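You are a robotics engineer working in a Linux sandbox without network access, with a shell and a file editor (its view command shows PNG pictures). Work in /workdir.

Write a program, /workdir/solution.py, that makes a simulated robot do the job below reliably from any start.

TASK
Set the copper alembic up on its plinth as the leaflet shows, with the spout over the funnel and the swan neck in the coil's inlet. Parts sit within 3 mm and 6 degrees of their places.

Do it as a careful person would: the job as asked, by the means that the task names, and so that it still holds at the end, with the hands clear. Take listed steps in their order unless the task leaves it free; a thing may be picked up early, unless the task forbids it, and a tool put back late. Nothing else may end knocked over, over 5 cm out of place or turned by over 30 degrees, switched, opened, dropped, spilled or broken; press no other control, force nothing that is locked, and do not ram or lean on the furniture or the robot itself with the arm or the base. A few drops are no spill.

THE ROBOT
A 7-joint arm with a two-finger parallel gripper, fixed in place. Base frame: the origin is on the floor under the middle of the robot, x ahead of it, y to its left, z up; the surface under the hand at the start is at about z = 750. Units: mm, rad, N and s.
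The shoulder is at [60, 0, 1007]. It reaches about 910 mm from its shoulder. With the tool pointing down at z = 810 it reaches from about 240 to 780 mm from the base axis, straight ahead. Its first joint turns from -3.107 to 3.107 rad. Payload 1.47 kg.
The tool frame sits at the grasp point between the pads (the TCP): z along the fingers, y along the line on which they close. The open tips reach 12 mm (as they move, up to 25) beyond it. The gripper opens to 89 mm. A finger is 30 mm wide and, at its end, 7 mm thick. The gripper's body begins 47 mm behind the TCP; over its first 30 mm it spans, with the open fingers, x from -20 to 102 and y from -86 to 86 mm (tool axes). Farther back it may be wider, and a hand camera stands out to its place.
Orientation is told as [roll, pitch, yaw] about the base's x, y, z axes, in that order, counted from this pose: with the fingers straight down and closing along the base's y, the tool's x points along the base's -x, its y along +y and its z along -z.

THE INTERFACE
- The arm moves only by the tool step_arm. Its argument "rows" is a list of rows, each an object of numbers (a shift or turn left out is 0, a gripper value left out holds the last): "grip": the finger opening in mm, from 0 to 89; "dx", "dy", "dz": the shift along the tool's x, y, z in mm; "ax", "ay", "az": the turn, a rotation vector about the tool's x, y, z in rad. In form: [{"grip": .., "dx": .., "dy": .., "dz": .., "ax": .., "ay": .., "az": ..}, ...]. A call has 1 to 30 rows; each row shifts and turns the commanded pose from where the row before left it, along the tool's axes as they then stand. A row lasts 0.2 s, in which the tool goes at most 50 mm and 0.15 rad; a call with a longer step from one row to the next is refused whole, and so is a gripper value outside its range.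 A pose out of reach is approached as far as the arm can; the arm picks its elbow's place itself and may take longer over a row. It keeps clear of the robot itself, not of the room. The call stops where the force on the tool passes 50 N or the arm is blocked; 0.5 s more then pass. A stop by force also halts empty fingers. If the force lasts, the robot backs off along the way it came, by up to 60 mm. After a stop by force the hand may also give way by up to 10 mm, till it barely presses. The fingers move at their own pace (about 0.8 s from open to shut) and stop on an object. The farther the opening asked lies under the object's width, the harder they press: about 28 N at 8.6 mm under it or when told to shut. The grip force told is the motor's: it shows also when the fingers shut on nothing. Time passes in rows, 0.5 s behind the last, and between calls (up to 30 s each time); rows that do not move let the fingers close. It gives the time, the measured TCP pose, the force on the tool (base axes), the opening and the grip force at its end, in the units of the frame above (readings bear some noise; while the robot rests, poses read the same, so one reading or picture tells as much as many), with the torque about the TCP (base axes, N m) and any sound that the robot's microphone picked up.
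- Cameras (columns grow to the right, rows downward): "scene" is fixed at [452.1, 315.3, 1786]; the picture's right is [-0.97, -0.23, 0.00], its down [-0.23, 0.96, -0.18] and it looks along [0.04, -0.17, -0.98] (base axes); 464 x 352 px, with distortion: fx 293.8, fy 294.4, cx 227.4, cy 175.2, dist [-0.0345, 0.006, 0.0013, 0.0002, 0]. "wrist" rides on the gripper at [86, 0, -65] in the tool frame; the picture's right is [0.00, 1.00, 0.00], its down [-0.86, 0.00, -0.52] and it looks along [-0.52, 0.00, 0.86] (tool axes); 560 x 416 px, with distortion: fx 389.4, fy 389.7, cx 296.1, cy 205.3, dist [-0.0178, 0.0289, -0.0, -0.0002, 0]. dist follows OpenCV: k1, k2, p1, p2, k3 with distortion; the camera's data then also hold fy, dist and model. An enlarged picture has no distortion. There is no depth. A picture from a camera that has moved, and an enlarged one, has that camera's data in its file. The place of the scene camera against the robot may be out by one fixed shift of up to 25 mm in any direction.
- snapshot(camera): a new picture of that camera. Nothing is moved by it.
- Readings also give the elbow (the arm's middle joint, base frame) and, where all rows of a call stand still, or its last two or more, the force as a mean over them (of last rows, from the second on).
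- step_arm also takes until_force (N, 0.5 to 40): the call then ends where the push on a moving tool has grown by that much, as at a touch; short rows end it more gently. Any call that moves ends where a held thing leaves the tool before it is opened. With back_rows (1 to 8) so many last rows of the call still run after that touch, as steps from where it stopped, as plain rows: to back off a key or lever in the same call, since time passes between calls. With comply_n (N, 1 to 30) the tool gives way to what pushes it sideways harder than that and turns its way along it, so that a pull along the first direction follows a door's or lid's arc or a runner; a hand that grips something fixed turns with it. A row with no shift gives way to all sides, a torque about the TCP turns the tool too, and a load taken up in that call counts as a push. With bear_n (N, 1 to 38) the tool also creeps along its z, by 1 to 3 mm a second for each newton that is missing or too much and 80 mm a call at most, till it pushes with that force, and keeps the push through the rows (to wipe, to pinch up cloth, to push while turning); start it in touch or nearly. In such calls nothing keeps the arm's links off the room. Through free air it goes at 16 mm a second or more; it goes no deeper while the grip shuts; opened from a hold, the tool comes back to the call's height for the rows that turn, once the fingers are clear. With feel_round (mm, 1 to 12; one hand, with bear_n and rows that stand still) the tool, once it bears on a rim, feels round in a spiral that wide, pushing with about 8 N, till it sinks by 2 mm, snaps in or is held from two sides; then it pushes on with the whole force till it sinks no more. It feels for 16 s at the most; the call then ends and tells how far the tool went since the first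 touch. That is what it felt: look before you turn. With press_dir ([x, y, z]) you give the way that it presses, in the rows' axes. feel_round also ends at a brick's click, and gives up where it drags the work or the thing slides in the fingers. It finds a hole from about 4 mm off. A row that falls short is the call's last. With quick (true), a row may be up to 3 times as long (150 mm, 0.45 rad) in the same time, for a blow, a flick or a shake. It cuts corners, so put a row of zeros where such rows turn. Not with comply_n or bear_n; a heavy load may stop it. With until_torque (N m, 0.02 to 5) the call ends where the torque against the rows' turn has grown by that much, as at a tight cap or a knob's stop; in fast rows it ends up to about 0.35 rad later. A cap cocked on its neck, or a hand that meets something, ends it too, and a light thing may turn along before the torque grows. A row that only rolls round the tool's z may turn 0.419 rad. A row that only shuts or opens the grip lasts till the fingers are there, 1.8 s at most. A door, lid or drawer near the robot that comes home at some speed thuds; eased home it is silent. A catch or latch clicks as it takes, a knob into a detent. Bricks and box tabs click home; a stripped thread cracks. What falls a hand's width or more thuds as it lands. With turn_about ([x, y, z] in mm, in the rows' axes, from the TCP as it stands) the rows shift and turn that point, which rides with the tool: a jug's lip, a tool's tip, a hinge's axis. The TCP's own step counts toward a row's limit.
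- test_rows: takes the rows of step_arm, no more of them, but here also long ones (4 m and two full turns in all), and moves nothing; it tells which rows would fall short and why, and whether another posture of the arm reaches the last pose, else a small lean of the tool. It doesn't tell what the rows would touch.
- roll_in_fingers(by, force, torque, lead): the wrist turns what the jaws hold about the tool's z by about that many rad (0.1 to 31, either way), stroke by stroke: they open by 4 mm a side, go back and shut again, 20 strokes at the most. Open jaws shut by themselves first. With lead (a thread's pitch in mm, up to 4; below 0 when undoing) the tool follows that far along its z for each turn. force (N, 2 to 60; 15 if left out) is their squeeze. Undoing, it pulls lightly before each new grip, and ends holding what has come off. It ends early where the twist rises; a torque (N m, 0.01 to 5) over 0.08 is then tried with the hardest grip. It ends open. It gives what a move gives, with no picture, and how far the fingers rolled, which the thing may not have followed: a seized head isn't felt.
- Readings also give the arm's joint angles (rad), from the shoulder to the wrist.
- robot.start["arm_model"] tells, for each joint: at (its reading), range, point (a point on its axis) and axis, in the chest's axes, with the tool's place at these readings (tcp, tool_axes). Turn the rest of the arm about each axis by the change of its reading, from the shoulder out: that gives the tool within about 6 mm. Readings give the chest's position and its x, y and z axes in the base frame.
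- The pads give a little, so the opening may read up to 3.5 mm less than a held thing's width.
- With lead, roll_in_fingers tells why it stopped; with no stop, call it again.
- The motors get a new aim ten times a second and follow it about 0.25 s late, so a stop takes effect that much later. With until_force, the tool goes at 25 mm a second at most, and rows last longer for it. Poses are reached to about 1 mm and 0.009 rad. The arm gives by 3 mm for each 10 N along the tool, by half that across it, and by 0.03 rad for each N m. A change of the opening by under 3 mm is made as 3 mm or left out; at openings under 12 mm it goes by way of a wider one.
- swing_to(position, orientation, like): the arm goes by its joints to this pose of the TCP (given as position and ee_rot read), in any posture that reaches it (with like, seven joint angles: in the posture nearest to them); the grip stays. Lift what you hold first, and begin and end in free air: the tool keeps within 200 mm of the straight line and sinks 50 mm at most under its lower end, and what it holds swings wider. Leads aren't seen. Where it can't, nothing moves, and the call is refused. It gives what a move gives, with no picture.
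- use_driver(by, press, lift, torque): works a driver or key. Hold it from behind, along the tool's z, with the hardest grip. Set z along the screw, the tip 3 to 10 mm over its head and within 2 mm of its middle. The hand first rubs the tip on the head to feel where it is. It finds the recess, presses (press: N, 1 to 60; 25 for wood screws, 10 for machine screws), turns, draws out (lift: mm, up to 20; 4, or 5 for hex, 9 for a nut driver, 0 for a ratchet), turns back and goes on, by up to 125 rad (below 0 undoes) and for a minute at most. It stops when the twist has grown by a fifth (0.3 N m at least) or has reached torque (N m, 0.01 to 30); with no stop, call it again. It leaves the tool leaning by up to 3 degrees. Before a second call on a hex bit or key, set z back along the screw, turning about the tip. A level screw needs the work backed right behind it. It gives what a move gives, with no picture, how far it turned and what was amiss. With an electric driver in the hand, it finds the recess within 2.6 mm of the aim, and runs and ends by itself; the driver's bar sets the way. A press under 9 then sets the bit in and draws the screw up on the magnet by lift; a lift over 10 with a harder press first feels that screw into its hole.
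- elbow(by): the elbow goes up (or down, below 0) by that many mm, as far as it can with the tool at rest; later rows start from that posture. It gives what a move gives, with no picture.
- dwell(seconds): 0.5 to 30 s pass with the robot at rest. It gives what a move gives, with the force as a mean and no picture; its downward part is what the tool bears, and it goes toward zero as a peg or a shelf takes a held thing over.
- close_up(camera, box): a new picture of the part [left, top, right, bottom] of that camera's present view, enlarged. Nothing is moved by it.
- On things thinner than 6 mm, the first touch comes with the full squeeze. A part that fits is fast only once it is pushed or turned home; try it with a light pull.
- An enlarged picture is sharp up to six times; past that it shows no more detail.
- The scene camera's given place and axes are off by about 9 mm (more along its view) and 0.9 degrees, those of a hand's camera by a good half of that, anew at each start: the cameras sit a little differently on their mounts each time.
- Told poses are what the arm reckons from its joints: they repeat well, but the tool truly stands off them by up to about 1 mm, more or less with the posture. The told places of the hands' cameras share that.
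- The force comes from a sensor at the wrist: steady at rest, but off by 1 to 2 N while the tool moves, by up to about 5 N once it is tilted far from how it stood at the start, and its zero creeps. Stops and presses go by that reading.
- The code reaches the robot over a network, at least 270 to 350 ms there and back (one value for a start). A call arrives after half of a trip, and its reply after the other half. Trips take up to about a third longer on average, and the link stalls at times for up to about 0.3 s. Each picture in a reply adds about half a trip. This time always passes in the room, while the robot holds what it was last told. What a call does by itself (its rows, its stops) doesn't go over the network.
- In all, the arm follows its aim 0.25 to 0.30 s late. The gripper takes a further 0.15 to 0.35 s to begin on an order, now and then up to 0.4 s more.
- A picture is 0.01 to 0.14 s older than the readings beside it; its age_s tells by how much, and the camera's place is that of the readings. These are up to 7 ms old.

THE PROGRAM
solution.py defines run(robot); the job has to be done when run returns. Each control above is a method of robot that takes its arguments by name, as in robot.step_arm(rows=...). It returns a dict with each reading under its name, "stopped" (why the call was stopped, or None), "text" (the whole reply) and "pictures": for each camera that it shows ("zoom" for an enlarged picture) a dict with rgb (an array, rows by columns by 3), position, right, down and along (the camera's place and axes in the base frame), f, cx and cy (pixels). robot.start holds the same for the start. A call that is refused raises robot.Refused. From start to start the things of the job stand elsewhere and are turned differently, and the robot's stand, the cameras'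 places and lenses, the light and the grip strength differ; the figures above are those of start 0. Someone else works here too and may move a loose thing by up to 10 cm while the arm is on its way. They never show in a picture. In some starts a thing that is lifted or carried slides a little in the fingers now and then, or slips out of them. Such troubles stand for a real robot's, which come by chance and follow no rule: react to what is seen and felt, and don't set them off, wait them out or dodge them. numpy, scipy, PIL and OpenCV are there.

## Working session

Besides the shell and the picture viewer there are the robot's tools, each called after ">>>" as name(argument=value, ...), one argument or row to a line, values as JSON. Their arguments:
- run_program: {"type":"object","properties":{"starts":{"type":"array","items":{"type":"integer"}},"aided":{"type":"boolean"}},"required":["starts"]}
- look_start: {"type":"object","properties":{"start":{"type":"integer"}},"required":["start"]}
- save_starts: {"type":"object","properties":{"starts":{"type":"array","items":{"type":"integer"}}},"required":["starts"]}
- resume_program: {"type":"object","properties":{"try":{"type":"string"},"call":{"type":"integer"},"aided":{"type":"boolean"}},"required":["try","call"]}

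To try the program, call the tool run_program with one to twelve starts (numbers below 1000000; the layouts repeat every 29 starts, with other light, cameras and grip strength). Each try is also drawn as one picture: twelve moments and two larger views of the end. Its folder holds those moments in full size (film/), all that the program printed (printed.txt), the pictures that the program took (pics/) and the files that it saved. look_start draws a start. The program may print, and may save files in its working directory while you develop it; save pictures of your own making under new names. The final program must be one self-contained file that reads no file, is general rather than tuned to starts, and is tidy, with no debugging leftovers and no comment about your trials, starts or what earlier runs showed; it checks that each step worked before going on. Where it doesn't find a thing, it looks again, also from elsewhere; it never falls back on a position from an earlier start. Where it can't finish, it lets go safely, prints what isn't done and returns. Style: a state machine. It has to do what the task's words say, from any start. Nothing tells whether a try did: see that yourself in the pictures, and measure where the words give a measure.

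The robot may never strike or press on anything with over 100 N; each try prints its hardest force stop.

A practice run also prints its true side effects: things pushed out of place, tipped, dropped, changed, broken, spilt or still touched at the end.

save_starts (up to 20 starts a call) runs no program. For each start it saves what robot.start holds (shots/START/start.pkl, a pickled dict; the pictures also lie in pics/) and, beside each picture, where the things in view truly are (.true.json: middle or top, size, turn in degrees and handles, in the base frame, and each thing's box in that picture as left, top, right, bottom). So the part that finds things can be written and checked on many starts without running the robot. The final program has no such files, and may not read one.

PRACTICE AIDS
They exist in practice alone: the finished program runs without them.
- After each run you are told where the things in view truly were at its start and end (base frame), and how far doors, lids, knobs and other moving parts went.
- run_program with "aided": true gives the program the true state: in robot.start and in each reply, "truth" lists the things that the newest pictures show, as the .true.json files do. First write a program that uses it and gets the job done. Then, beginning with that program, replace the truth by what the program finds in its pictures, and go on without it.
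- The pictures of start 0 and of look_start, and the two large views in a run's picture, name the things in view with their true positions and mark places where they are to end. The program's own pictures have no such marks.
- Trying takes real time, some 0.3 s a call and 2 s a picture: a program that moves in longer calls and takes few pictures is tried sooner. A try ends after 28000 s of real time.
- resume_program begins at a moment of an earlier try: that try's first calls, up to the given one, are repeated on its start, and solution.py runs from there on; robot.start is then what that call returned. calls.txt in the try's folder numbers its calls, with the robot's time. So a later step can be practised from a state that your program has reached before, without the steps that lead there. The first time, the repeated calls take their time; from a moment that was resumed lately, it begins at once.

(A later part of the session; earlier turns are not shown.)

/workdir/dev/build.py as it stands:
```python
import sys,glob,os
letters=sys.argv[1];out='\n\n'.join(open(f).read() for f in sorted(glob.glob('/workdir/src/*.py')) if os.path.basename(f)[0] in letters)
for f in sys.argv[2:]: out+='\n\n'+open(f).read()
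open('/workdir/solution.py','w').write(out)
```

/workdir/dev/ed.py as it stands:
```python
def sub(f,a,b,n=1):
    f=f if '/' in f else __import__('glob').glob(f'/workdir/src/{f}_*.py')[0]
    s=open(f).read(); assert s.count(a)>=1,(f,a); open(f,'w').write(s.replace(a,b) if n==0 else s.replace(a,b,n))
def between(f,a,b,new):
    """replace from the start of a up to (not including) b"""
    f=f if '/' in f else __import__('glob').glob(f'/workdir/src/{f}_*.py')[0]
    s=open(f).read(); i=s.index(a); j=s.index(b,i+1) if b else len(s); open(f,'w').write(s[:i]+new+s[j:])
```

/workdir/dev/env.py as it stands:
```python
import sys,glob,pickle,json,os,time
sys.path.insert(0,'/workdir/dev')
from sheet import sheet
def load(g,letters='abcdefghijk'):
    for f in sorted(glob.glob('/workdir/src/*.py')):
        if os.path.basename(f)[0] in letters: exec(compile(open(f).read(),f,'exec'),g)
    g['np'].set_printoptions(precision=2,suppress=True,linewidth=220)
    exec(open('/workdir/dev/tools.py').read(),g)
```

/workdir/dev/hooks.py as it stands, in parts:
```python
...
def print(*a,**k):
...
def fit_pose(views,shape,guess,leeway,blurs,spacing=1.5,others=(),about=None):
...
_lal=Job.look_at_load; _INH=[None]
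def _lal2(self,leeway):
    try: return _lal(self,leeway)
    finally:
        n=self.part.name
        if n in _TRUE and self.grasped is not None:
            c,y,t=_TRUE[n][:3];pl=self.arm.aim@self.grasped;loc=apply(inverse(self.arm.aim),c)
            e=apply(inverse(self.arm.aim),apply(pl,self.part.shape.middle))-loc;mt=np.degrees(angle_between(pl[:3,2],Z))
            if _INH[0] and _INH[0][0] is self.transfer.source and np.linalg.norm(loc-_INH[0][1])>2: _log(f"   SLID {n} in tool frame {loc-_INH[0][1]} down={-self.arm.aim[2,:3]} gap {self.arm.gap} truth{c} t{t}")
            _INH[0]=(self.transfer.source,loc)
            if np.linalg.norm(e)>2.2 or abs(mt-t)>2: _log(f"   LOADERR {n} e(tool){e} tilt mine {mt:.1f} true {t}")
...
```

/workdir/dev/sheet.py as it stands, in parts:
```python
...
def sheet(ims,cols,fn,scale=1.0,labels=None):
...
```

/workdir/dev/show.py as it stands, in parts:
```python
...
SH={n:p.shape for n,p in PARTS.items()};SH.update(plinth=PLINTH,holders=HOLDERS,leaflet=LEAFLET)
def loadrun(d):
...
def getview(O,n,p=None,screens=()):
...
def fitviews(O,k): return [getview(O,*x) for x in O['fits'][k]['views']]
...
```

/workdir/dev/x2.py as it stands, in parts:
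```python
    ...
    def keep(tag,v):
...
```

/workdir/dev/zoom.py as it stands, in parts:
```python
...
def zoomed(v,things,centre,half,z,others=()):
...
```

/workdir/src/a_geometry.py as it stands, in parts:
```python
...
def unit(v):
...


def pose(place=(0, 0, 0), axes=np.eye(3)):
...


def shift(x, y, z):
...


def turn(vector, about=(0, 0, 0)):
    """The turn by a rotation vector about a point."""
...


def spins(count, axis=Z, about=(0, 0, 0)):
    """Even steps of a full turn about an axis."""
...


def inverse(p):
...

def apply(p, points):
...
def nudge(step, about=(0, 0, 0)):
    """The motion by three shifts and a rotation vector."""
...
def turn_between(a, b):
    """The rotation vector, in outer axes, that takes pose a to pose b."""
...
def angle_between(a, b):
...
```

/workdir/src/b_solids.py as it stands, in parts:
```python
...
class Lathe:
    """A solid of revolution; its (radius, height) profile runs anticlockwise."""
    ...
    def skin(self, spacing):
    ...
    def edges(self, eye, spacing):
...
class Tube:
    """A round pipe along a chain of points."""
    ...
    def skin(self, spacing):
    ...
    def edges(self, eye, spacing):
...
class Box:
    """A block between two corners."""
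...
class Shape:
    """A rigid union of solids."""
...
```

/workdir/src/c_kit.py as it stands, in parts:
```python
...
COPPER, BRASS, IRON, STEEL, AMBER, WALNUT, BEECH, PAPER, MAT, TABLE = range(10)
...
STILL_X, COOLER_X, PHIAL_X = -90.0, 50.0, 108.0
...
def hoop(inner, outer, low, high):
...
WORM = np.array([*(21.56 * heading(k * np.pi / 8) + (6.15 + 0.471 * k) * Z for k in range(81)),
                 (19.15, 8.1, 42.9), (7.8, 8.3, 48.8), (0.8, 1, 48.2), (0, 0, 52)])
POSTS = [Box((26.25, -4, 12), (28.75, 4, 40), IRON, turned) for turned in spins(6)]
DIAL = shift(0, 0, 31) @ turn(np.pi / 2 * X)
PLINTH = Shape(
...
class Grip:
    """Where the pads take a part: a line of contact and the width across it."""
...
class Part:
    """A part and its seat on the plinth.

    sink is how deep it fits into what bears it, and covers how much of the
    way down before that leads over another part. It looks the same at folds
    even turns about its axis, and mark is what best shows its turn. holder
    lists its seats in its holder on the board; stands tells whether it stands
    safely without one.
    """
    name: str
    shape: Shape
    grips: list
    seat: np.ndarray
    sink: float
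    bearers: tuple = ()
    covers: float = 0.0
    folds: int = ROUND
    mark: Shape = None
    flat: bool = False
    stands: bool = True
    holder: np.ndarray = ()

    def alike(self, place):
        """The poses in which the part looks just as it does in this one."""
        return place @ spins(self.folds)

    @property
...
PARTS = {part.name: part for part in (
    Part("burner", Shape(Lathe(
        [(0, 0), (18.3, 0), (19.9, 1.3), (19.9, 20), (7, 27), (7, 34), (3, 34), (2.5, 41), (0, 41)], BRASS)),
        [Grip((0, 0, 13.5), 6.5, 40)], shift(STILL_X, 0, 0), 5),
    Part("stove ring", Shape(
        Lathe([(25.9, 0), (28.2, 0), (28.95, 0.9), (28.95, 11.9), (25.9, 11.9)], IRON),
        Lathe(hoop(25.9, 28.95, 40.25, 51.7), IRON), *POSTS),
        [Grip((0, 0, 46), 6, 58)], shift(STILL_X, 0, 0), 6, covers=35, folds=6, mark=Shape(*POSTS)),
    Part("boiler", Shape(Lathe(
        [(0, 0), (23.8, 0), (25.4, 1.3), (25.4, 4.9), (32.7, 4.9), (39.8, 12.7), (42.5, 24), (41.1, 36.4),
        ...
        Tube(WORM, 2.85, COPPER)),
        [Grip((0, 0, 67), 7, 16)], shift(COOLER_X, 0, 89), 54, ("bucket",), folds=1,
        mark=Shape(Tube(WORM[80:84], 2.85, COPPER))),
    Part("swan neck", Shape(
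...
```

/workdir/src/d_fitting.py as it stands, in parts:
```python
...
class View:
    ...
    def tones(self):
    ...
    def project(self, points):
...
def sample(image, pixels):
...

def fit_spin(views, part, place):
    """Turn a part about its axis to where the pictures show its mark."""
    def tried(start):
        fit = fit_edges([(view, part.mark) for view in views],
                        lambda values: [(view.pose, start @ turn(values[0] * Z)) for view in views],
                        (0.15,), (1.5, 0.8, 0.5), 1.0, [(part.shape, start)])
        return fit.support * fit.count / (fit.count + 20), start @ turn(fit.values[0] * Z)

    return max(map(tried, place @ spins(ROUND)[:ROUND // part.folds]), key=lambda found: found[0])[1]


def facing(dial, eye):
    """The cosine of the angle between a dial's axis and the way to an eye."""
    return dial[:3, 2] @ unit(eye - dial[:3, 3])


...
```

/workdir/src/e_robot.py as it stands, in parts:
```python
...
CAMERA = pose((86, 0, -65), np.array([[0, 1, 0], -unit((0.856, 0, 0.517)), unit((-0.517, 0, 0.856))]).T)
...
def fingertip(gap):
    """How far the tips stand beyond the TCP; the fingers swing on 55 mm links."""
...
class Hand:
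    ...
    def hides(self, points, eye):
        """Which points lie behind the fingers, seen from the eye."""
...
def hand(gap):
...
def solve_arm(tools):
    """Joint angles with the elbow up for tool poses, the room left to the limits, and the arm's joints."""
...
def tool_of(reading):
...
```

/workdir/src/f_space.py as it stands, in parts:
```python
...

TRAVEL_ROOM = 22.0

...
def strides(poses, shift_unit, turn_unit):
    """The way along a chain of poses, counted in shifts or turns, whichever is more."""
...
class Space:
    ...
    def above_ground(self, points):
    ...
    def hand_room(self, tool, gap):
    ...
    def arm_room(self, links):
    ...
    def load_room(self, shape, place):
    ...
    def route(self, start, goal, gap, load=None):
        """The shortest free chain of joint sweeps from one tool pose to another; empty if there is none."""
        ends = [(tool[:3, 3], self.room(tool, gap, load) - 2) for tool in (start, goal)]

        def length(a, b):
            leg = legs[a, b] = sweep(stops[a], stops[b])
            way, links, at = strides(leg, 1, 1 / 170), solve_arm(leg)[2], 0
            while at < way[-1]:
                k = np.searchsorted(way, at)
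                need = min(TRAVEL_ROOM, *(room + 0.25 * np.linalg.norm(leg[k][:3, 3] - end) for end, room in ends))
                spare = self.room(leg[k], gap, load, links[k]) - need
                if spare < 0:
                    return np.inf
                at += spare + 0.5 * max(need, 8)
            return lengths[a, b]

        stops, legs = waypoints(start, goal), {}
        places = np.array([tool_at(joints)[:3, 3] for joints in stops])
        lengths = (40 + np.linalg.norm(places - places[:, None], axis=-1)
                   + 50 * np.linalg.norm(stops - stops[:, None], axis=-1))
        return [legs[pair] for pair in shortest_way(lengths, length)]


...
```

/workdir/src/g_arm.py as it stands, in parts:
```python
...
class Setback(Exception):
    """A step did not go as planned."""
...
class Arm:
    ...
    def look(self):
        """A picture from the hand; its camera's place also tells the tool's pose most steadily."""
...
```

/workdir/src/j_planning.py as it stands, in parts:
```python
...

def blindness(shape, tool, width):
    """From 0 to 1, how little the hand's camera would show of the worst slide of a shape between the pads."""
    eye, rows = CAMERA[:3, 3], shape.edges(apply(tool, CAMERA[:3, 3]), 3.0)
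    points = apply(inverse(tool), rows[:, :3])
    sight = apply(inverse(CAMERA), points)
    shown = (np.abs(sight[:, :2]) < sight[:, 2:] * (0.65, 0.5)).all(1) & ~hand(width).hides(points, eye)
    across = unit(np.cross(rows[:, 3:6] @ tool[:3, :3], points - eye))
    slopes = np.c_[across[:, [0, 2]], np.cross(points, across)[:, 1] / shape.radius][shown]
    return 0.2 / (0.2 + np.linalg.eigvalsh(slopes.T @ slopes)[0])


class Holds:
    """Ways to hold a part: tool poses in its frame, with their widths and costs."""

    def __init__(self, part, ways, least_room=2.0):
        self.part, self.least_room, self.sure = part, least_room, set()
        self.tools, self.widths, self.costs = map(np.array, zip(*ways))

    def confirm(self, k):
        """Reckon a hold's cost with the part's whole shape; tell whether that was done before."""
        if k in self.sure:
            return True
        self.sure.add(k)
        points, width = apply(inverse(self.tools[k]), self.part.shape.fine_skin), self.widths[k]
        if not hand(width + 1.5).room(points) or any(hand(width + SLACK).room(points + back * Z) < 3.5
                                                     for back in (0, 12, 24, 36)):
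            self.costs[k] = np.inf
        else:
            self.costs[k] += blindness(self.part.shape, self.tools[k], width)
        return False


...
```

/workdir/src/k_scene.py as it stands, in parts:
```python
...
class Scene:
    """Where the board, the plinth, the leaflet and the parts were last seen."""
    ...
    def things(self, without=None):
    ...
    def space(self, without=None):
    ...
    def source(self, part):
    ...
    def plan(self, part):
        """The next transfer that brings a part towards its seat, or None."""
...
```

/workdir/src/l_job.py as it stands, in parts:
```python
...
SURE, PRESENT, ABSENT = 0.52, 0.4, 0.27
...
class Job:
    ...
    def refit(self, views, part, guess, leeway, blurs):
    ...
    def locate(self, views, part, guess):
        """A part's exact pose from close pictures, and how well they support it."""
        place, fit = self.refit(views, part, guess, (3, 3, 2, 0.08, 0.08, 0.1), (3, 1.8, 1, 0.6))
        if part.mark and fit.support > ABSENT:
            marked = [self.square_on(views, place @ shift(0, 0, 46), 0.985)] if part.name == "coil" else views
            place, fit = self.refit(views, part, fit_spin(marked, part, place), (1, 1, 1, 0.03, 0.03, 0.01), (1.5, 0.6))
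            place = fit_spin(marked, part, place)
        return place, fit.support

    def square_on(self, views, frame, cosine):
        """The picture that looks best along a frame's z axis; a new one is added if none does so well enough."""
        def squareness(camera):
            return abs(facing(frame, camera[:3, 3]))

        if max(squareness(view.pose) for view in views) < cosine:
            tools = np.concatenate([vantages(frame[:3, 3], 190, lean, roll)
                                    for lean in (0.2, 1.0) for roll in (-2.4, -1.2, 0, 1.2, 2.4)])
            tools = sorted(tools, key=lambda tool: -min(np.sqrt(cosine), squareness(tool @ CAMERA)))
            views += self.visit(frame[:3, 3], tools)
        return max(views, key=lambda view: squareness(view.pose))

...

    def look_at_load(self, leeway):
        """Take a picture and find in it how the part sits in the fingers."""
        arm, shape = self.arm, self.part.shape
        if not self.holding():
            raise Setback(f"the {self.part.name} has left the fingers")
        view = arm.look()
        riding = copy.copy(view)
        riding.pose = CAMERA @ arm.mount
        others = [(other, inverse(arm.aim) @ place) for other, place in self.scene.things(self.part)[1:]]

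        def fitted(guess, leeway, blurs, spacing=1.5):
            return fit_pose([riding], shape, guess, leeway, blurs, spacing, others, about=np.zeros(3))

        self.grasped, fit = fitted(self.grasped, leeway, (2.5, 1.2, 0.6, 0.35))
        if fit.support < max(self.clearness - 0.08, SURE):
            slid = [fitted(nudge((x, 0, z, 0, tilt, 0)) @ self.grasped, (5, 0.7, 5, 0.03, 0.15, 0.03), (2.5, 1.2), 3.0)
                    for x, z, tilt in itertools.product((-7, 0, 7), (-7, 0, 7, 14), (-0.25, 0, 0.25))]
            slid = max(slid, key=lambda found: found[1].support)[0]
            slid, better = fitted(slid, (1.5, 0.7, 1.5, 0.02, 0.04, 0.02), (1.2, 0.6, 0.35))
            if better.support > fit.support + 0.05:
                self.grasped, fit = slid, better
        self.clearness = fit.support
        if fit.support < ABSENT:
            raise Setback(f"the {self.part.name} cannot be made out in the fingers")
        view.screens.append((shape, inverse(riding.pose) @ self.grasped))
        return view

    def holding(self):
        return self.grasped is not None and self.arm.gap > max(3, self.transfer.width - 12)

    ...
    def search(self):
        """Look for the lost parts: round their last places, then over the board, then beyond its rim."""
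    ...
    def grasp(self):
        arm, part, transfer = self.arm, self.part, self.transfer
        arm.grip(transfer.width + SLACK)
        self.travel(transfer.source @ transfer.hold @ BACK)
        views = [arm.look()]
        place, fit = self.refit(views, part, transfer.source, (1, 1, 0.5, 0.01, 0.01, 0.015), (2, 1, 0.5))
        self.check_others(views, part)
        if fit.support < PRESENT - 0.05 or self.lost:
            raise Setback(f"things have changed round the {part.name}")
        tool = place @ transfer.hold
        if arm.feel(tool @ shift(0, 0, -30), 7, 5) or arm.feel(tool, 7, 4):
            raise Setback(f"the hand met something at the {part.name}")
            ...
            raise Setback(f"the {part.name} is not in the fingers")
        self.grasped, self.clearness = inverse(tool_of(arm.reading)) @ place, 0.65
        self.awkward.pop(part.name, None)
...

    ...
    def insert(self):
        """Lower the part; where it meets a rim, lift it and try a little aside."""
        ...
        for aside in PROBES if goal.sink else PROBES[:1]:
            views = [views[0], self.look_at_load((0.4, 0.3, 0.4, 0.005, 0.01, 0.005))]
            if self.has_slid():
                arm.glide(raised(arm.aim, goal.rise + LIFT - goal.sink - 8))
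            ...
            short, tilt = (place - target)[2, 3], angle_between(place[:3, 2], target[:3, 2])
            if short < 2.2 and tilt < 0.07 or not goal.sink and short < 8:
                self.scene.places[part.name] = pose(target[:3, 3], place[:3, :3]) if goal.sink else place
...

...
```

View /workdir/view/a.png

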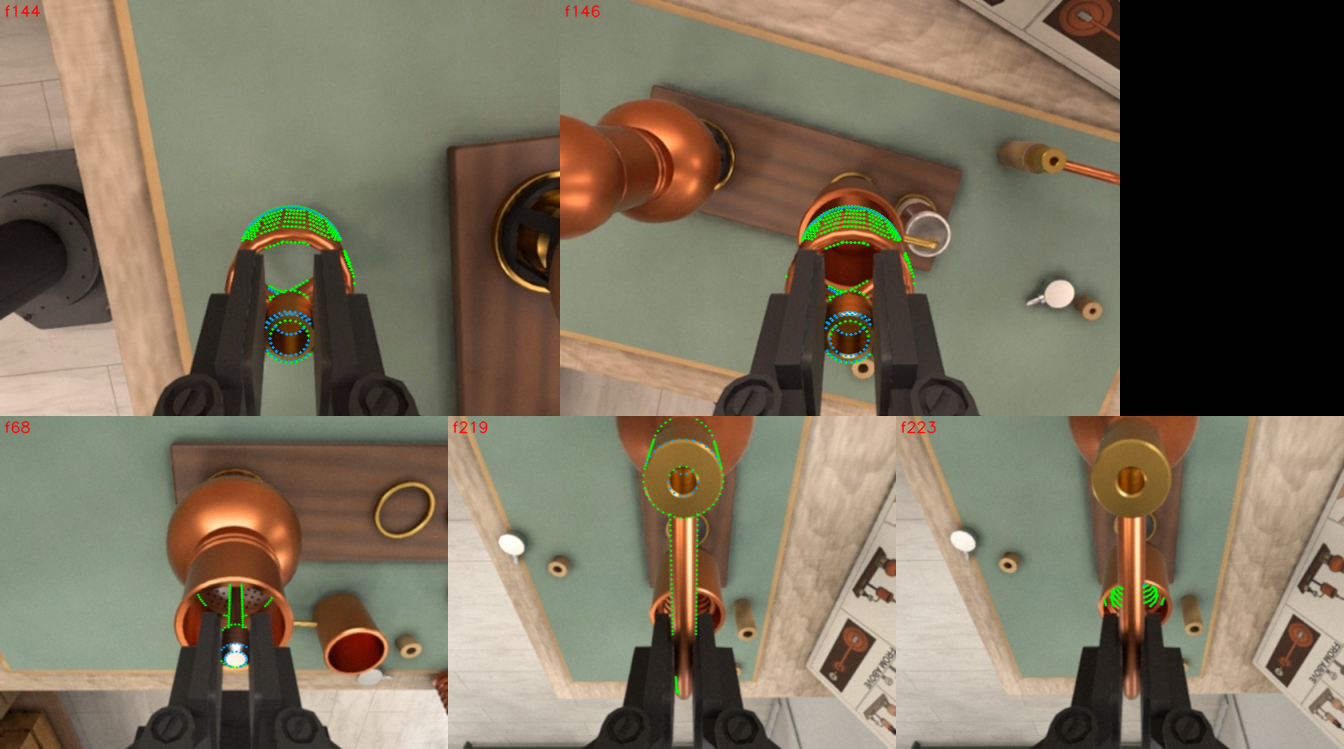

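```bash
cd /workdir && cat > dev/inhand.py <<'E'
"""dataset of in-hand pictures with trusted poses"""
import sys,re
A=sys.argv[1:]; sys.argv=['x']
exec(open('/workdir/dev/show.py').read().split("if __name__")[0])
def dataset(runs):
    out=[]
    for r in runs:
        O=loadrun(r); bad=set(); lines=open(f'/workdir/runs/{r}/log.txt').read().split('\n'); keep=[]
        for i,l in enumerate(lines):
            m=re.search(r'LOADERR (.*) e\(',l)
            if m: bad.add(m[1])
            m=re.search(r'fit(\d+) look_at_load',l)
            if m:
                F=O['fits'][int(m[1])]
                if F['name'] not in bad and len(F['blurs'])==4: keep.append(int(m[1]))
        cnt={}
        for k in keep:
            F=O['fits'][k]; cnt[F['name']]=cnt.get(F['name'],0)+1
            if cnt[F['name']]>4: continue
            v=fitviews(O,k)[0]; told=O['views'][F['views'][0][0]][3]
            down=-(told@inverse(CAMERA))[2,:3]
            out.append(dict(run=r,k=k,name=F['name'],view=v,place=F['place'],others=[(SH[s],p) for s,p in F['others'] if s in SH],down=down,nth=cnt[F['name']],support=F['support']))
    return out
E
cat > dev/x5.py <<'E'
exec(open('/workdir/dev/inhand.py').read())
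import time
D=dataset(A[1:]); rng=np.random.default_rng(1); R=[]
def attempt(d,guess):
    shape=SH[d['name']]
    def fitted(guess, leeway, blurs, spacing=1.5):
        return fit_pose([d['view']], shape, guess, leeway, blurs, spacing, d['others'], about=np.zeros(3))
    g,fit=fitted(guess,(0.7,0.4,0.7,0.01,0.02,0.01),(2.5,1.2,.6,.35))
    slid=[fitted(nudge((x,0,z,0,t,0))@guess,(5,.7,5,.03,.15,.03),(2.5,1.2),3.0) for x,z,t in itertools.product((-7,0,7),(-7,0,7,14),(-.25,0,.25))]
    slid.sort(key=lambda f:-f[1].support*f[1].count**.5)
    c=[fitted(s[0],(1.5,.7,1.5,.02,.04,.02),(1.2,.6,.35)) for s in slid[:5]]
    def e(p):
        pts=shape.skin[::20]; a,b=apply(p,pts),apply(d['place'],pts); return np.linalg.norm(a-b,axis=1).max()
    return [(e(p),f.support,f.count,*(p@inverse(guess))[[0,2],3],turn_between(guess,p)[1]) for p,f in [(g,fit)]+c]
for d in D:
    if d['nth'] not in (2,4): continue
    t=time.time()
    s=d['down']*(1,0,1)*rng.uniform(2,9)+rng.normal(0,1,3)*(1,0,1)
    slide=nudge((*s,0,rng.normal(0,.07),0))
    R.append((d['run'],d['k'],d['name'],d['nth'],d['support'],attempt(d,d['place']),attempt(d,inverse(slide)@d['place'])))
pickle.dump(R,open(A[0],'wb'))
E
(python dev/x5.py /tmp/s1.pkl 018_start1 018_start6 018_start12 & python dev/x5.py /tmp/s2.pkl 018_start2 018_start26 018_start23; wait)
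```

```text
(no output)
```

```bash
cd /workdir && cat > dev/x6.py <<'E'
import pickle,numpy as np
R=pickle.load(open('/tmp/s1.pkl','rb'))+pickle.load(open('/tmp/s2.pkl','rb'))
print(len(R))
def run(a,power,ratio,base=0):
    a=np.array(a);sc=(a[:,1]-base)*a[:,2]**power;k=1+sc[1:].argmax()
    return a[k,0] if sc[k]>ratio*sc[0] else a[0,0]
for power in (0,.5,1):
  for ratio in (1.1,1.2,1.3,1.4,1.6):
    f=np.array([run(r[5],power,ratio) for r in R]);t=np.array([run(r[6],power,ratio) for r in R])
    print(power,ratio,'false',(f>2).sum(),'missed',(t>2).sum(),(t>4).sum(),end=' | ')
  print()
print('track only missed',sum(r[6][0][0]>2 for r in R))
for r in R:
    if run(r[6],.5,1.25)>2 or run(r[5],.5,1.25)>2: print(r[:4],'%.2f'%r[4],'F' if run(r[5],.5,1.25)>2 else '',[tuple(np.round(x[:3],2).tolist()) for x in r[6][:3]])
E
python dev/x6.py
```

```text
123
0 1.1 false 2 missed 18 13 | 0 1.2 false 0 missed 19 12 | 0 1.3 false 0 missed 20 13 | 0 1.4 false 0 missed 23 14 | 0 1.6 false 0 missed 30 18 | 
0.5 1.1 false 9 missed 18 13 | 0.5 1.2 false 4 missed 20 13 | 0.5 1.3 false 2 missed 20 13 | 0.5 1.4 false 1 missed 25 15 | 0.5 1.6 false 0 missed 31 20 | 
1 1.1 false 9 missed 17 12 | 1 1.2 false 8 missed 19 13 | 1 1.3 false 7 missed 20 14 | 1 1.4 false 6 missed 24 16 | 1 1.6 false 4 missed 32 22 | 
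track only missed 83
('018_start1', 61, 'sieve', 4) 0.59  [(7.52, 0.41, 105.79), (11.12, 0.48, 221.79), (12.35, 0.51, 198.11)]
('018_start1', 143, 'coil', 4) 0.51  [(6.86, 0.28, 297.79), (2.84, 0.53, 185.18), (16.84, 0.14, 623.89)]
('018_start1', 152, 'swan neck', 2) 0.66  [(3.86, 0.67, 196.27), (32.1, 0.64, 173.77), (0.55, 0.66, 198.16)]
('018_start1', 161, 'swan neck', 4) 0.65  [(7.86, 0.68, 179.07), (32.9, 0.7, 178.53), (3.19, 0.65, 200.85)]
('018_start1', 169, 'thermometer', 2) 0.64  [(9.29, 0.52, 67.71), (8.79, 0.5, 81.73), (5.16, 0.45, 82.68)]
('018_start1', 176, 'thermometer', 4) 0.62  [(3.8, 0.6, 70.7), (8.41, 0.47, 82.02), (9.6, 0.45, 76.27)]
('018_start6', 11, 'burner', 4) 0.57  [(8.12, 0.11, 191.64), (0.71, 0.55, 149.76), (2.47, 0.59, 154.75)]
('018_start6', 68, 'sieve', 4) 0.54 F [(13.08, 0.38, 108.85), (7.76, 0.49, 210.13), (22.97, 0.4, 229.45)]
('018_start6', 163, 'funnel', 2) 0.63  [(3.05, 0.59, 218.07), (0.63, 0.65, 217.58), (1.03, 0.67, 217.56)]
('018_start6', 169, 'funnel', 4) 0.70  [(3.38, 0.62, 194.55), (1.31, 0.72, 194.51), (0.8, 0.72, 194.61)]
('018_start6', 203, 'coil', 4) 0.46  [(6.72, 0.27, 730.33), (6.01, 0.51, 463.1), (6.76, 0.26, 738.51)]
('018_start6', 210, 'swan neck', 2) 0.63  [(13.3, 0.5, 189.8), (30.26, 0.64, 174.64), (25.38, 0.57, 179.54)]
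('018_start6', 219, 'swan neck', 4) 0.60  [(9.69, 0.53, 190.15), (32.03, 0.66, 169.05), (2.75, 0.55, 196.13)]
('018_start12', 62, 'sieve', 4) 0.61  [(6.83, 0.36, 129.83), (10.72, 0.5, 181.66), (6.59, 0.57, 175.95)]
('018_start2', 70, 'sieve', 4) 0.66 F [(8.0, 0.27, 81.29), (12.11, 0.52, 163.25), (11.9, 0.47, 175.1)]
('018_start2', 146, 'coil', 2) 0.40  [(10.96, 0.35, 299.25), (8.88, 0.38, 571.41), (8.68, 0.38, 562.28)]
('018_start2', 241, 'swan neck', 4) 0.67  [(4.21, 0.65, 182.19), (4.49, 0.67, 175.64), (1.23, 0.67, 176.45)]
('018_start26', 78, 'sieve', 4) 0.66 F [(11.96, 0.44, 137.3), (14.58, 0.57, 146.26), (12.29, 0.59, 142.55)]
('018_start26', 90, 'helmet', 4) 0.66  [(12.46, 0.05, 158.46), (3.74, 0.67, 146.8), (3.42, 0.68, 144.95)]
('018_start23', 70, 'sieve', 4) 0.62  [(1.71, 0.51, 117.31), (7.79, 0.57, 195.45), (11.81, 0.48, 202.72)]
```

```bash
cd /workdir && for s in 1 2 6; do grep -A8 -m1 "INSPECT coil" runs/018_start$s/log.txt | grep "locate\|seen" | cut -c1-150; done; cat > dev/x7.py <<'E'
import sys
sys.argv=['x']
exec(open('/workdir/dev/show.py').read().split("if __name__")[0])
exec(open('/workdir/dev/zoom.py').read().split("def zoomed")[1].join(["def zoomed",""]).split("if __name__")[0])
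ims=[]
for r in ('018_start1','018_start2','018_start6'):
    O=loadrun(r)
    ks=[k for k,F in enumerate(O['fits']) if F['name']=='coil' and 'locate' in F['chain']]
    F=O['fits'][ks[1]]; v=fitviews(O,ks[1])[-1]; pl=fit_spin([v],PARTS['coil'],F['place'])
    print(np.degrees(np.arccos(facing(pl@shift(0,0,46),v.pose[:3,3]))))
    ims.append(zoomed(v,[('coil',pl)],apply(pl,(0,0,46)),65,4))
sheet(ims,3,'view/a.png',1)
E
python dev/x7.py
```

```text
 571.1 #317    fit131 locate          coil        v[101, 102] sup 0.52 n 2032 d[-0.18  0.2   0.9 ] r[-1.21 -0.42  3.29]
 574.8 #319    fit132 locate          coil        v[101, 102, 103] sup 0.51 n 3161 d[0.2  0.19 0.03] r[-0.04 -0.31 -0.07]
 574.8 #319    fit133 locate          coil        v[101, 102, 103] sup 0.50 n 3182 d[ 0.04 -0.01  0.06] r[-0.29 -0.01  0.78]
 574.8 #319    fit134 locate          coil        v[101, 102, 103] sup 0.51 n 3159 d[-0.01 -0.01 -0.06] r[ 0.06  0.02 -0.11]
 574.8 #319    seen truth[ 322. -181.  792.] y20.0 t19 err[-0.73 -0.44  0.78] myyaw23 mytilt19
 651.3 #336    fit141 locate          coil        v[103, 104] sup 0.54 n 2002 d[0.02 0.49 0.25] r[-0.05  0.34  5.94]
 656.0 #338    fit142 locate          coil        v[103, 104, 105] sup 0.53 n 3150 d[ 0.03 -0.09  0.11] r[-0.07 -0.14 -0.03]
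 656.0 #338    seen truth[616. 150. 796.] y-26.0 t0 err[-0.32  0.6  -0.1 ] myyaw-22 mytilt0
 768.9 #382    fit188 locate          coil        v[122, 123] sup 0.46 n 2056 d[-0.44  0.   -1.64] r[-0.65  1.06  1.81]
 772.3 #384    fit189 locate          coil        v[122, 123, 124] sup 0.49 n 3174 d[ 0.06  0.24 -0.18] r[ 0.05 -0.33 -0.21]
 772.3 #384    fit190 locate          coil        v[122, 123, 124] sup 0.47 n 3182 d[0.01 0.05 0.04] r[ 0.26  0.11 -0.69]
 772.3 #384    fit191 locate          coil        v[122, 123, 124] sup 0.49 n 3170 d[ 0.12  0.03 -0.17] r[-0.02 -0.05 -0.04]
 772.3 #384    seen truth[ 371. -235.  792.] y-49.0 t17 err[-0.46  0.11  0.24] myyaw-43 mytilt17
1.057468138956294
4.545215403832801
5.224641252143748
```

View /workdir/view/a.png

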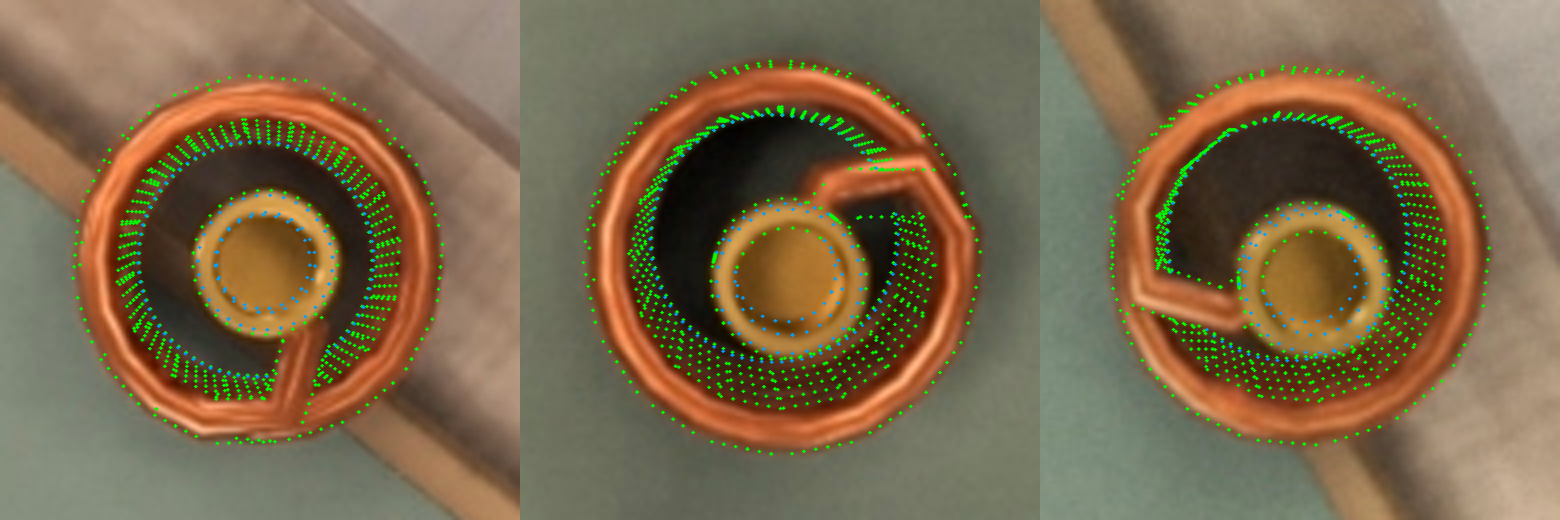

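```bash
cd /workdir && cat > dev/x7.py <<'E'
import sys
sys.argv=['x']
exec(open('/workdir/dev/show.py').read().split("if __name__")[0])
def yaw(p): return np.degrees(np.arctan2(p[1,0],p[0,0]))
def spin(v,pl,img,pts):
    places=pl@spins(360)
    s=sample(img,v.project(np.array([apply(p,pts) for p in places]))).mean(1)
    s=2*s-np.roll(s,25)-np.roll(s,-25)
    s=np.convolve(np.r_[s[-5:],s,s[:5]],np.ones(11)/11,'valid')
    k=s.argmax(); rest=np.roll(s,-k)[30:-30].max()
    return places[k],s[k],rest
for r,truth in (('018_start1',23-6),('018_start2',-26),('018_start6',-43-6),('017_start1',-109),('017_start1b',-109)):
    O=loadrun(r.rstrip('b'))
    if r[:3]=='017':
        v=getview(O,117 if r[-1]=='1' else 119); pl=fit_pose([v],SH['coil'],O['fits'][145]['place'],(1,1,1,.01,.01,.01),(1.5,.6),others=[(SH[s],p) for s,p in O['fits'][145]['others']])[0]
    else:
        ks=[k for k,F in enumerate(O['fits']) if F['name']=='coil' and 'locate' in F['chain']]
        F=O['fits'][ks[1]]; v=fitviews(O,ks[1])[-1]; pl=F['place']
    out=[]
    for pts in (Tube(WORM[81:83],2.85,0).skin(1.0),Tube(WORM[81:83],1.5,0).skin(1.0)):
      for img in (v.tones[...,0],v.tones[...,0]-v.tones[...,2]):
        p,a,b=spin(v,pl,np.ascontiguousarray(img),pts); out.append('%.0f (%.1f %.1f)'%(yaw(p)-truth,a,b))
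    print(r,out)
E
python dev/x7.py
```

```text
018_start1 ['5 (2.7 0.7)', '8 (2.3 0.9)', '3 (4.7 1.1)', '6 (3.6 1.2)']
018_start2 ['3 (5.9 0.6)', '4 (3.9 0.3)', '3 (9.8 0.8)', '3 (6.3 0.4)']
018_start6 ['4 (4.8 0.6)', '6 (1.8 0.4)', '3 (8.2 0.8)', '3 (3.2 0.6)']
017_start1 ['-1 (3.0 0.8)', '0 (0.7 0.7)', '2 (5.9 0.9)', '1 (1.0 0.9)']
017_start1b ['-10 (2.9 0.9)', '-10 (1.0 0.5)', '-6 (4.7 1.0)', '-11 (1.5 0.7)']
```

```bash
cd /workdir && python - <<'E'
import sys; sys.path.insert(0,'dev')
from ed import *
sub('c','''(19.15, 8.1, 42.9), (7.8, 8.3, 48.8), (0.8, 1, 48.2), (0, 0, 52)])
POSTS = [Box((26.25, -4, 12), (28.75, 4, 40), IRON, turned) for turned in spins(6)]
''','''(18.8, 9, 42.9), (7.4, 8.7, 48.8), (0.8, 1, 48.2), (0, 0, 52)])
SPOKE = Tube(WORM[81:83], 1.5, COPPER).skin(1.0)
''')
sub('c','''        Lathe(hoop(25.9, 28.95, 40.25, 51.7), IRON), *POSTS),
        [Grip((0, 0, 46), 6, 58)], shift(STILL_X, 0, 0), 6, covers=35, folds=6, mark=Shape(*POSTS)),''','''        Lathe(hoop(25.9, 28.95, 40.25, 51.7), IRON),
        *(Box((26.25, -4, 12), (28.75, 4, 40), IRON, turned) for turned in spins(6))),
        [Grip((0, 0, 46), 6, 58)], shift(STILL_X, 0, 0), 6, covers=35, folds=6),''')
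sub('c''',''' ("bucket",), folds=1,
        mark=Shape(Tube(WORM[80:84], 2.85, COPPER))),''',''' ("bucket",), folds=1),''')
sub('c','''    mark: Shape = None
''','')
sub('c','''    even turns about its axis, and mark is what best shows its turn. holder
    lists its seats in its holder on the board; stands tells whether it stands
    safely without one.''','''    even turns about its axis. holder lists its seats in its holder on the
    board; stands tells whether it stands safely without one.''')
between('d','def fit_spin','def facing','''def fit_spoke(view, place):
    """Turn the coil about its axis till its spoke lies on a bright streak of a picture."""
    places = place @ spins(360)
    red = sample(view.tones, view.project([apply(turned, SPOKE) for turned in places]))[..., 0].mean(1)
    streak = 2 * red - np.roll(red, 25) - np.roll(red, -25)
    return places[sum(np.roll(streak, k) for k in range(-5, 6)).argmax()]


''')
between('l','''        place, fit = self.refit(views, part, guess, (3, 3, 2, 0.08''','''    def square_on''','''        starts = guess @ spins(18)[:3 if part.name == "stove ring" else 1]
        place, fit = max((self.refit(views, part, start, (3, 3, 2, 0.08, 0.08, 0.1), (3, 1.8, 1, 0.6)) for start in starts),
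                         key=lambda found: found[1].support)
        if part.name == "coil" and fit.support > ABSENT:
            view = self.square_on(views, place @ shift(0, 0, 46), 0.985)
            place, fit = self.refit(views, part, fit_spoke(view, place), (1, 1, 1, 0.03, 0.03, 0.01), (1.5, 0.6))
            place = fit_spoke(view, place)
        return place, fit.support

''')
between('l','    def look_at_load','    def holding','''    def look_at_load(self, leeway, search=True):
        """Take a picture and find in it how the part sits in the fingers."""
        arm, shape = self.arm, self.part.shape
        if not self.holding():
            raise Setback(f"the {self.part.name} has left the fingers")
        view = arm.look()
        riding = copy.copy(view)
        riding.pose = CAMERA @ arm.mount
        others = [(other, inverse(arm.aim) @ place) for other, place in self.scene.things(self.part)[1:]]

        def fitted(guess, leeway, blurs, spacing=1.5):
            return fit_pose([riding], shape, guess, leeway, blurs, spacing, others, about=np.zeros(3))

        def best(found, count):
            found = [(place, other) for place, other in found if other.count > 0.5 * fit.count]
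            return sorted(found, key=lambda pair: -pair[1].support)[:count]

        self.grasped, fit = fitted(self.grasped, leeway, (2.5, 1.2, 0.6, 0.35))
        if search and fit.support < 0.87 * self.clearness:
            slid = best((fitted(nudge((x, 0, z, 0, tilt, 0)) @ self.grasped, (5, 0.7, 5, 0.03, 0.15, 0.03), (2.5, 1.2), 3.0)
                         for x, z, tilt in itertools.product((-7, 0, 7), (-7, 0, 7, 14), (-0.25, 0, 0.25))), 4)
            for place, better in best((fitted(place, (1.5, 0.7, 1.5, 0.02, 0.04, 0.02), (1.2, 0.6, 0.35)) for place, _ in slid), 1):
                if better.support > 1.27 * fit.support:
                    self.grasped, fit = place, better
        if search:
            self.clearness = fit.support
            if fit.support < ABSENT:
                raise Setback(f"the {self.part.name} cannot be made out in the fingers")
        view.screens.append((shape, inverse(riding.pose) @ self.grasped))
        return view

''')
sub('l','''            self.look_at_load((0.4, 0.3, 0.4, 0.005, 0.01, 0.005))
            place = arm.aim @ self.grasped''','''            self.look_at_load((0.4, 0.3, 0.4, 0.005, 0.01, 0.005), search=False)
            place = arm.aim @ self.grasped''')
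sub('l','''            if short < 2.2 and tilt < 0.07 or not goal.sink and short < 8:''','''            if short < min(4, goal.sink / 2) and tilt < 0.07 or not goal.sink and short < 8:''')
sub('l','''inverse(tool_of(arm.reading)) @ place, 0.65''','''inverse(tool_of(arm.reading)) @ place, fit.support''')
s=open('dev/hooks.py').read()
s=s.replace("def _lal2(self,leeway):\n    try: return _lal(self,leeway)","def _lal2(self,leeway,**k):\n    try: return _lal(self,leeway,**k)")
open('dev/hooks.py','w').write(s)
E
grep -n "mark" src/*.py | head
cat > dev/x8.py <<'E'
import sys; sys.path.insert(0,'/workdir/dev')
from env import *; load(globals(),'abcdefghijk')
np.set_printoptions(precision=1,suppress=True,linewidth=200)
O=pickle.load(open('/workdir/runs/018_start12/out.pkl','rb'))
b,p,l,pl=O['scene'];S=Scene(b,p);S.leaflet=l;S.places=pl;P=PARTS['phial']
t=S.plan(P);print(t.cost,t.hold[:3,3],np.degrees(angle_between((t.target@t.hold)[:3,2],-Z)),(t.target@t.hold)[:3,0])
sp=S.space(P);load_=(P.shape,inverse(t.hold))
for h in (0,15,31,45,60,76,100,141):
    tool=shift(0,0,h)@t.target@t.hold
    print(h,np.array([sp.hand_room(tool,t.width),sp.load_room(P.shape,tool@load_[1]),sp.arm_room(solve_arm(tool)[2][0]),sp.above_ground(apply(tool,hand(t.width).corners)).min()]))
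print(len(sp.route(shift(0,0,t.lift)@t.source@t.hold,shift(0,0,31)@t.target@t.hold,t.width,load_)))
E
python dev/x8.py
```

```text
src/b_solids.py:98:        marks = np.r_[0, np.cumsum(np.linalg.norm(sides, axis=1))]
src/b_solids.py:99:        at = spaced(marks[-1], spacing) * marks[-1]
src/b_solids.py:100:        k = np.searchsorted(marks, at) - 1
src/b_solids.py:101:        return self.path[k] + (at - marks[k])[:, None] * unit(sides)[k], unit(sides)[k]
src/d_fitting.py:205:    """How strongly the dial's sixteenths of a turn are marked on the side that a picture shows."""
3.7685179523294887 [-0.8  3.1 42.3] 10.007607580665844 [ 0.3 -1.  -0.2]
0 [ 9.8  0.8 78.2 28.9]
15 [19.3  9.9 91.6 43.9]
31 [ 18.1  24.4 106.2  59.9]
45 [ 17.   17.1 119.1  73.9]
60 [ 15.1  16.9 133.2  88.9]
76 [ 18.5  16.9 138.  104.9]
100 [ 37.8  23.  138.  128.9]
141 [ 40.   50.  138.  169.9]
0
```

```bash
cd /workdir && python - <<'E'
import sys; sys.path.insert(0,'dev')
from ed import *
between('f','''            way, links, at = strides(leg, 1, 1 / 170)''','''        stops, legs = waypoints''','''            way, links, at, lack = strides(leg, 1, 1 / 170), solve_arm(leg)[2], 0, 0
            while at < way[-1]:
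                k = np.searchsorted(way, at)
                need = min(TRAVEL_ROOM, *(room + 0.25 * np.linalg.norm(leg[k][:3, 3] - end) for end, room in ends))
                room = self.room(leg[k], gap, load, links[k])
                if room < min(need, LEAST_ROOM):
                    return np.inf
                lack = max(lack, need - room)
                at += max(room - 0.5 * need, 0.5 * LEAST_ROOM)
            return lengths[a, b] + 100 * lack

''')
sub('f','TRAVEL_ROOM = 22.0','TRAVEL_ROOM, LEAST_ROOM = 22.0, 7.0')
sub('f','"""The shortest free chain of joint sweeps from one tool pose to another; empty if there is none."""','"""A short and roomy chain of joint sweeps from one tool pose to another; empty if there is none."""')
E
time python dev/x8.py | tail -1; cat dev/t_plan.py
```

```text
4
import sys; sys.path.insert(0,'/workdir/dev')
from env import *; load(globals(),'abcdefghijk')
L=pickle.load(open('dev/layouts.pkl','rb'))
def lean(t): return int(round(np.degrees(angle_between(t[:3,2],-Z))))
for k in [int(a) for a in sys.argv[1:]] or L:
    board,places=L[k];line=[];t0=time.time()
    S=Scene(board,board);S.places=dict(places);S.leaflet=board@shift(150,200,TABLE_Z)
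    worry={}
    for part in S.to_do():
        t=S.when_due(part).plan(part)
        c=np.inf if t is None else t.cost
        if c>EASY_COST: worry[part.name]=c
    line.append(f"[{time.time()-t0:.0f}s "+str({n[:4]:round(float(c),1) for n,c in worry.items()})+']')
    for it in range(25):
        if not S.to_do(): break
        t=None
        for n,c in list(worry.items()):
            if PARTS[n] is S.to_do()[0]: del worry[n];continue
            e=S.plan_ahead(PARTS[n])
            if e: del worry[n]
            if e and e.cost<c-.7: t=e;part=PARTS[n];line.append('EARLY');break
        if t is None: part=S.to_do()[0];t=S.plan(part)
        n=part.name
        if t is None: line.append(f"{n[:4]} NONE");S.places[n]=S.seat(part);continue
        S.places[n]=t.target
        if t.cost>4.4 or not S.seated(part) or n=='thermometer': line.append(f"{n[:4]} {t.cost:.1f} w{t.width:.0f} {lean(t.source@t.hold)}>{lean(t.target@t.hold)}"+('' if S.seated(part) else ' holder' if t.goal.sink else ' mat'))
    print(k,round(board[0,3]),f"{time.time()-t0:.0f}s",'|'.join(line),flush=True)
real	0m5.607s
user	0m5.486s
sys	0m0.289s
```

```bash
cd /workdir && cat > dev/x4.py <<'E'
import sys; sys.path.insert(0,'/workdir/dev')
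from env import *; load(globals(),'abcdefghij')
np.set_printoptions(precision=1,suppress=True,linewidth=200)
p=PARTS['swan neck'];g=p.grips[0]
line, across, tip = unit(g.line), Y, fingertip(g.width)
square = pose(g.middle, np.c_[np.cross(line, across), across, -line])
def stat(tool,width):
    shape=p.shape
    eye, rows = CAMERA[:3, 3], shape.edges(apply(tool, CAMERA[:3, 3]), 3.0)
    points = apply(inverse(tool), rows[:, :3])
    sight = apply(inverse(CAMERA), points)
    shown = (np.abs(sight[:, :2]) < sight[:, 2:] * (0.65, 0.5)).all(1) & ~hand(width).hides(points, eye)
    across = unit(np.cross(rows[:, 3:6] @ tool[:3, :3], points - eye))
    slopes = np.c_[across[:, [0, 2]], np.cross(points, across)[:, 1] / shape.radius][shown]
    return np.linalg.eigvalsh(slopes.T @ slopes)[0], (shown&(rows[:,0]>135)&(rows[:,2]<15)).sum(), (shown&(rows[:,0]<9)&(rows[:,2]<56)).sum()
for flip in (0,1):
  for lean in (60,70,80,90,100,110,120):
    row=[]
    for sp in (0,15,30,45,60,90):
        tool=square@turn(np.radians(lean if flip else -lean)*Y)@shift(0,0,9-tip)
        if tool[2,2]>0: tool=turn(np.pi*line,g.middle)@tool
        tool=turn(np.radians(sp)*line,g.middle)@tool
        l,o,h=stat(tool,7.6); row.append(f"{l:5.2f} o{o:2d} p{h:2d}")
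        if sp==0: c=apply(tool,CAMERA[:3,3]),np.degrees(np.arctan2(tool[0,2],-tool[2,2]))
    print(c[0],'%4.0f'%c[1],' | '.join(row))
E
python dev/x4.py; grep -h "w7.6" runs/018*/log.txt | cut -c1-150
```

```text
[ 60.5   0.  193.2]  -43  0.09 o 0 p 0 |  0.14 o 0 p 2 |  0.15 o 0 p 5 |  0.12 o 0 p 8 |  0.07 o 0 p10 |  0.01 o 0 p15
[ 40.2   0.  190.1]  -33  0.12 o 0 p 0 |  0.11 o 0 p 0 |  0.12 o 0 p 3 |  0.11 o 0 p 5 |  0.09 o 0 p11 |  0.04 o 0 p12
[ 20.7   0.  183.6]  -23  0.13 o 0 p 0 |  0.12 o 0 p 0 |  0.12 o 0 p 0 |  0.14 o 0 p 5 |  0.10 o 0 p 8 |  0.09 o 0 p12
[  2.7   0.  173.7]  -13  0.07 o 0 p 0 |  0.36 o 0 p 0 |  0.51 o 0 p 0 |  0.44 o 0 p 4 |  0.47 o 0 p 9 |  0.33 o 0 p12
[-13.4   0.  160.9]   -3  0.44 o 0 p 0 |  1.55 o 0 p 0 |  2.22 o 0 p 0 |  3.10 o 0 p 3 |  2.96 o 0 p 6 |  2.36 o 0 p10
[-27.    0.  145.5]    7  1.34 o 0 p 0 |  1.98 o 0 p 0 |  2.62 o 0 p 0 |  4.28 o 2 p 4 |  5.31 o 3 p 5 |  3.92 o 0 p 3
[-37.7   0.  127.9]   17  0.13 o 0 p 1 |  0.21 o 0 p 2 |  3.41 o 7 p 4 |  4.53 o 9 p 5 |  5.27 o 9 p 5 |  2.43 o 0 p 0
[186.   -0.   75.6]  -43  0.00 o 0 p 0 |  0.03 o 0 p 0 |  0.29 o 0 p 9 |  0.46 o 0 p13 |  0.72 o 0 p12 |  0.48 o 0 p 4
[184.2  -0.   96. ]  -33  0.01 o 0 p 0 |  0.10 o 0 p 0 |  0.28 o 0 p 4 |  0.32 o 0 p 2 |  0.62 o 0 p 9 |  0.53 o 0 p 0
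[178.8  -0.  115.9]  -23  0.02 o 0 p 0 |  0.13 o 0 p 0 |  0.20 o 0 p 0 |  0.34 o 0 p 0 |  0.31 o 0 p 0 |  0.35 o 0 p 0
[170.1  -0.  134.5]  -13  0.00 o 0 p 0 |  0.21 o 0 p 0 |  0.30 o 0 p 0 |  0.35 o 0 p 0 |  0.33 o 0 p 0 |  0.32 o 0 p 0
[158.3  -0.  151.4]   -3  0.01 o 0 p 0 |  0.18 o 5 p 0 |  0.34 o 5 p 0 |  0.42 o 5 p 0 |  0.33 o 3 p 0 |  0.22 o 0 p 0
[143.8  -0.  165.9]    7  0.04 o 5 p 0 |  0.17 o10 p 0 |  0.26 o10 p 0 |  0.27 o10 p 0 |  0.23 o 6 p 0 |  0.10 o 3 p 0
[126.9  -0.  177.7]   17  0.01 o 3 p 0 |  0.10 o10 p 0 |  0.14 o10 p 0 |  0.15 o10 p 0 |  0.14 o10 p 0 |  0.04 o 5 p 0
 648.2 #350    plan cost 3.6 w7.6 lean 7>7 src[ 628.19 -180.32  758.63] tilt 0 dst[553.53  90.65 923.58] tcp[66.13 -0.   91.14]
 873.0 #454    plan cost 3.9 w7.6 lean 32>32 src[ 828.4  -127.53  759.53] tilt 1 dst[753.91 140.12 924.84] tcp[63.02 -6.82 88.8 ]
 850.4 #416    plan cost 3.7 w7.6 lean 7>7 src[ 678.09 -229.56  759.24] tilt 0 dst[603.11  40.29 924.2 ] tcp[66.13 -0.   91.14]
```

```bash
cd /workdir && python - <<'E'
import sys; sys.path.insert(0,'dev')
from ed import *
between('j','def blindness','class Holds','''def blindness(part, tool, width):
    """How little the hand's camera would show of the worst slide of a part between the pads."""
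    eye = apply(tool, CAMERA[:3, 3])
    rows = part.shape.edges(eye, 3.0)
    points = apply(inverse(tool), rows[:, :3])
    sight = apply(inverse(CAMERA), points)
    shown = (np.abs(sight[:, :2]) < sight[:, 2:] * (0.65, 0.5)).all(1) & ~hand(width).hides(points, CAMERA[:3, 3])
    across = unit(np.cross(rows[:, 3:6], rows[:, :3] - eye)) @ tool[:3, :3]
    slopes = np.c_[across[:, [0, 2]], np.cross(points, across)[:, 1] / part.shape.radius][shown]
    edge_on = part.flat * max(0, 1 - abs(eye[1]) / 40)
    return 0.3 / (0.3 + np.linalg.eigvalsh(slopes.T @ slopes)[0]) + 0.6 * edge_on


''')
sub('j','blindness(self.part.shape, self.tools[k], width)','blindness(self.part, self.tools[k], width)')
E
grep -B3 -A6 "thermometer is not" runs/018_start1/log.txt | cut -c1-220; python dev/build.py abcdefghijkl dev/hooks.py; timeout 560 python dev/t_plan.py 2 8 6 14 12 26 15 2>&1 | cut -c1-330
```

```text
 497.3 #274 INSPECT bucket
 506.9 #279    fit116 locate          bucket      v[87, 88] sup 0.73 n 1105 d[-0.45  0.16  0.09] r[-0.44  0.1   1.13]
 506.9 #279    fit117 check_others    thermometer v[88] sup 0.07 n  225 d[-0.25  0.44 -0.02] r[-0.2  -0.39  0.19]
 506.9 #279    PRINT The thermometer is not where it was.
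 506.9 #279    seen truth[ 473. -388.  786.] y3.0 t19 err[-1.51 -0.38  0.01] myyaw3 mytilt18
 506.9 #279 SEARCH bucket
 516.4 #287    found [89, 90, 91, 92] [('thermometer', 0.51, array([ 675.7 , -320.37,  773.56]), 'truth[ 677. -320.  772.] y77.0 t0 err[-0.63 -0.54  0.93] myyaw-103 mytilt1')]
 516.4 #287 INSPECT bucket
 524.6 #291    fit118 locate          bucket      v[93, 94] sup 0.72 n 1104 d[ 0.19 -0.03  0.12] r[-0.05 -0.07  0.07]
 524.6 #291    fit119 check_others    thermometer v[94] sup 0.55 n  245 d[-0.54  0.08 -0.1 ] r[0.39 0.28 0.94]
2 752 48s [21s {'helm': inf, 'ther': 20.7}]|EARLY|helm 8.3 w57 30>30 mat|burn 4.8 w40 13>20|siev 4.7 w12 13>30|ther 20.7 w28 2>0 mat|ther 14.8 w28 30>60 holder|ther 8.8 w28 0>0 holder|ther 4.3 w28 20>20
8 604 51s [19s {'ther': 17.4}]|burn 4.7 w40 10>10|siev 4.6 w12 26>40|ther 17.4 w28 40>40 mat|ther 10.2 w28 30>60 holder|ther 4.1 w28 0>0
6 605 51s [21s {'helm': 9.1, 'ther': 10.6}]|burn 4.8 w40 10>30|helm 9.1 w57 13>8 mat|helm 4.6 w57 33>90|ther 10.6 w28 29>60 holder|ther 4.1 w28 0>0
14 604 56s [26s {'helm': 9.4, 'ther': 10.9}]|siev 4.4 w12 10>10|helm 9.4 w57 26>28 mat|helm 4.6 w57 33>90|ther 10.9 w28 21>70 holder|ther 4.1 w28 0>0
12 603 39s [14s {'ther': 16.2}]|burn 4.5 w40 10>10|siev 4.7 w12 20>20|funn 5.0 w32 2>70|ther 16.2 w28 2>0 mat|ther 10.1 w28 30>60 holder|ther 4.1 w28 0>0
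26 603 40s [17s {'colu': 8.7, 'ther': 11.2}]|burn 4.6 w40 10>10|colu 8.7 w49 30>30 mat|siev 4.7 w12 21>40|ther 11.2 w28 32>70 holder|ther 4.1 w28 0>0
15 704 32s [14s {'helm': 6.2, 'ther': 10.2}]|siev 4.6 w12 10>10|helm 6.2 w18 70>70|ther 10.2 w28 29>60 holder|ther 4.3 w28 10>10
```

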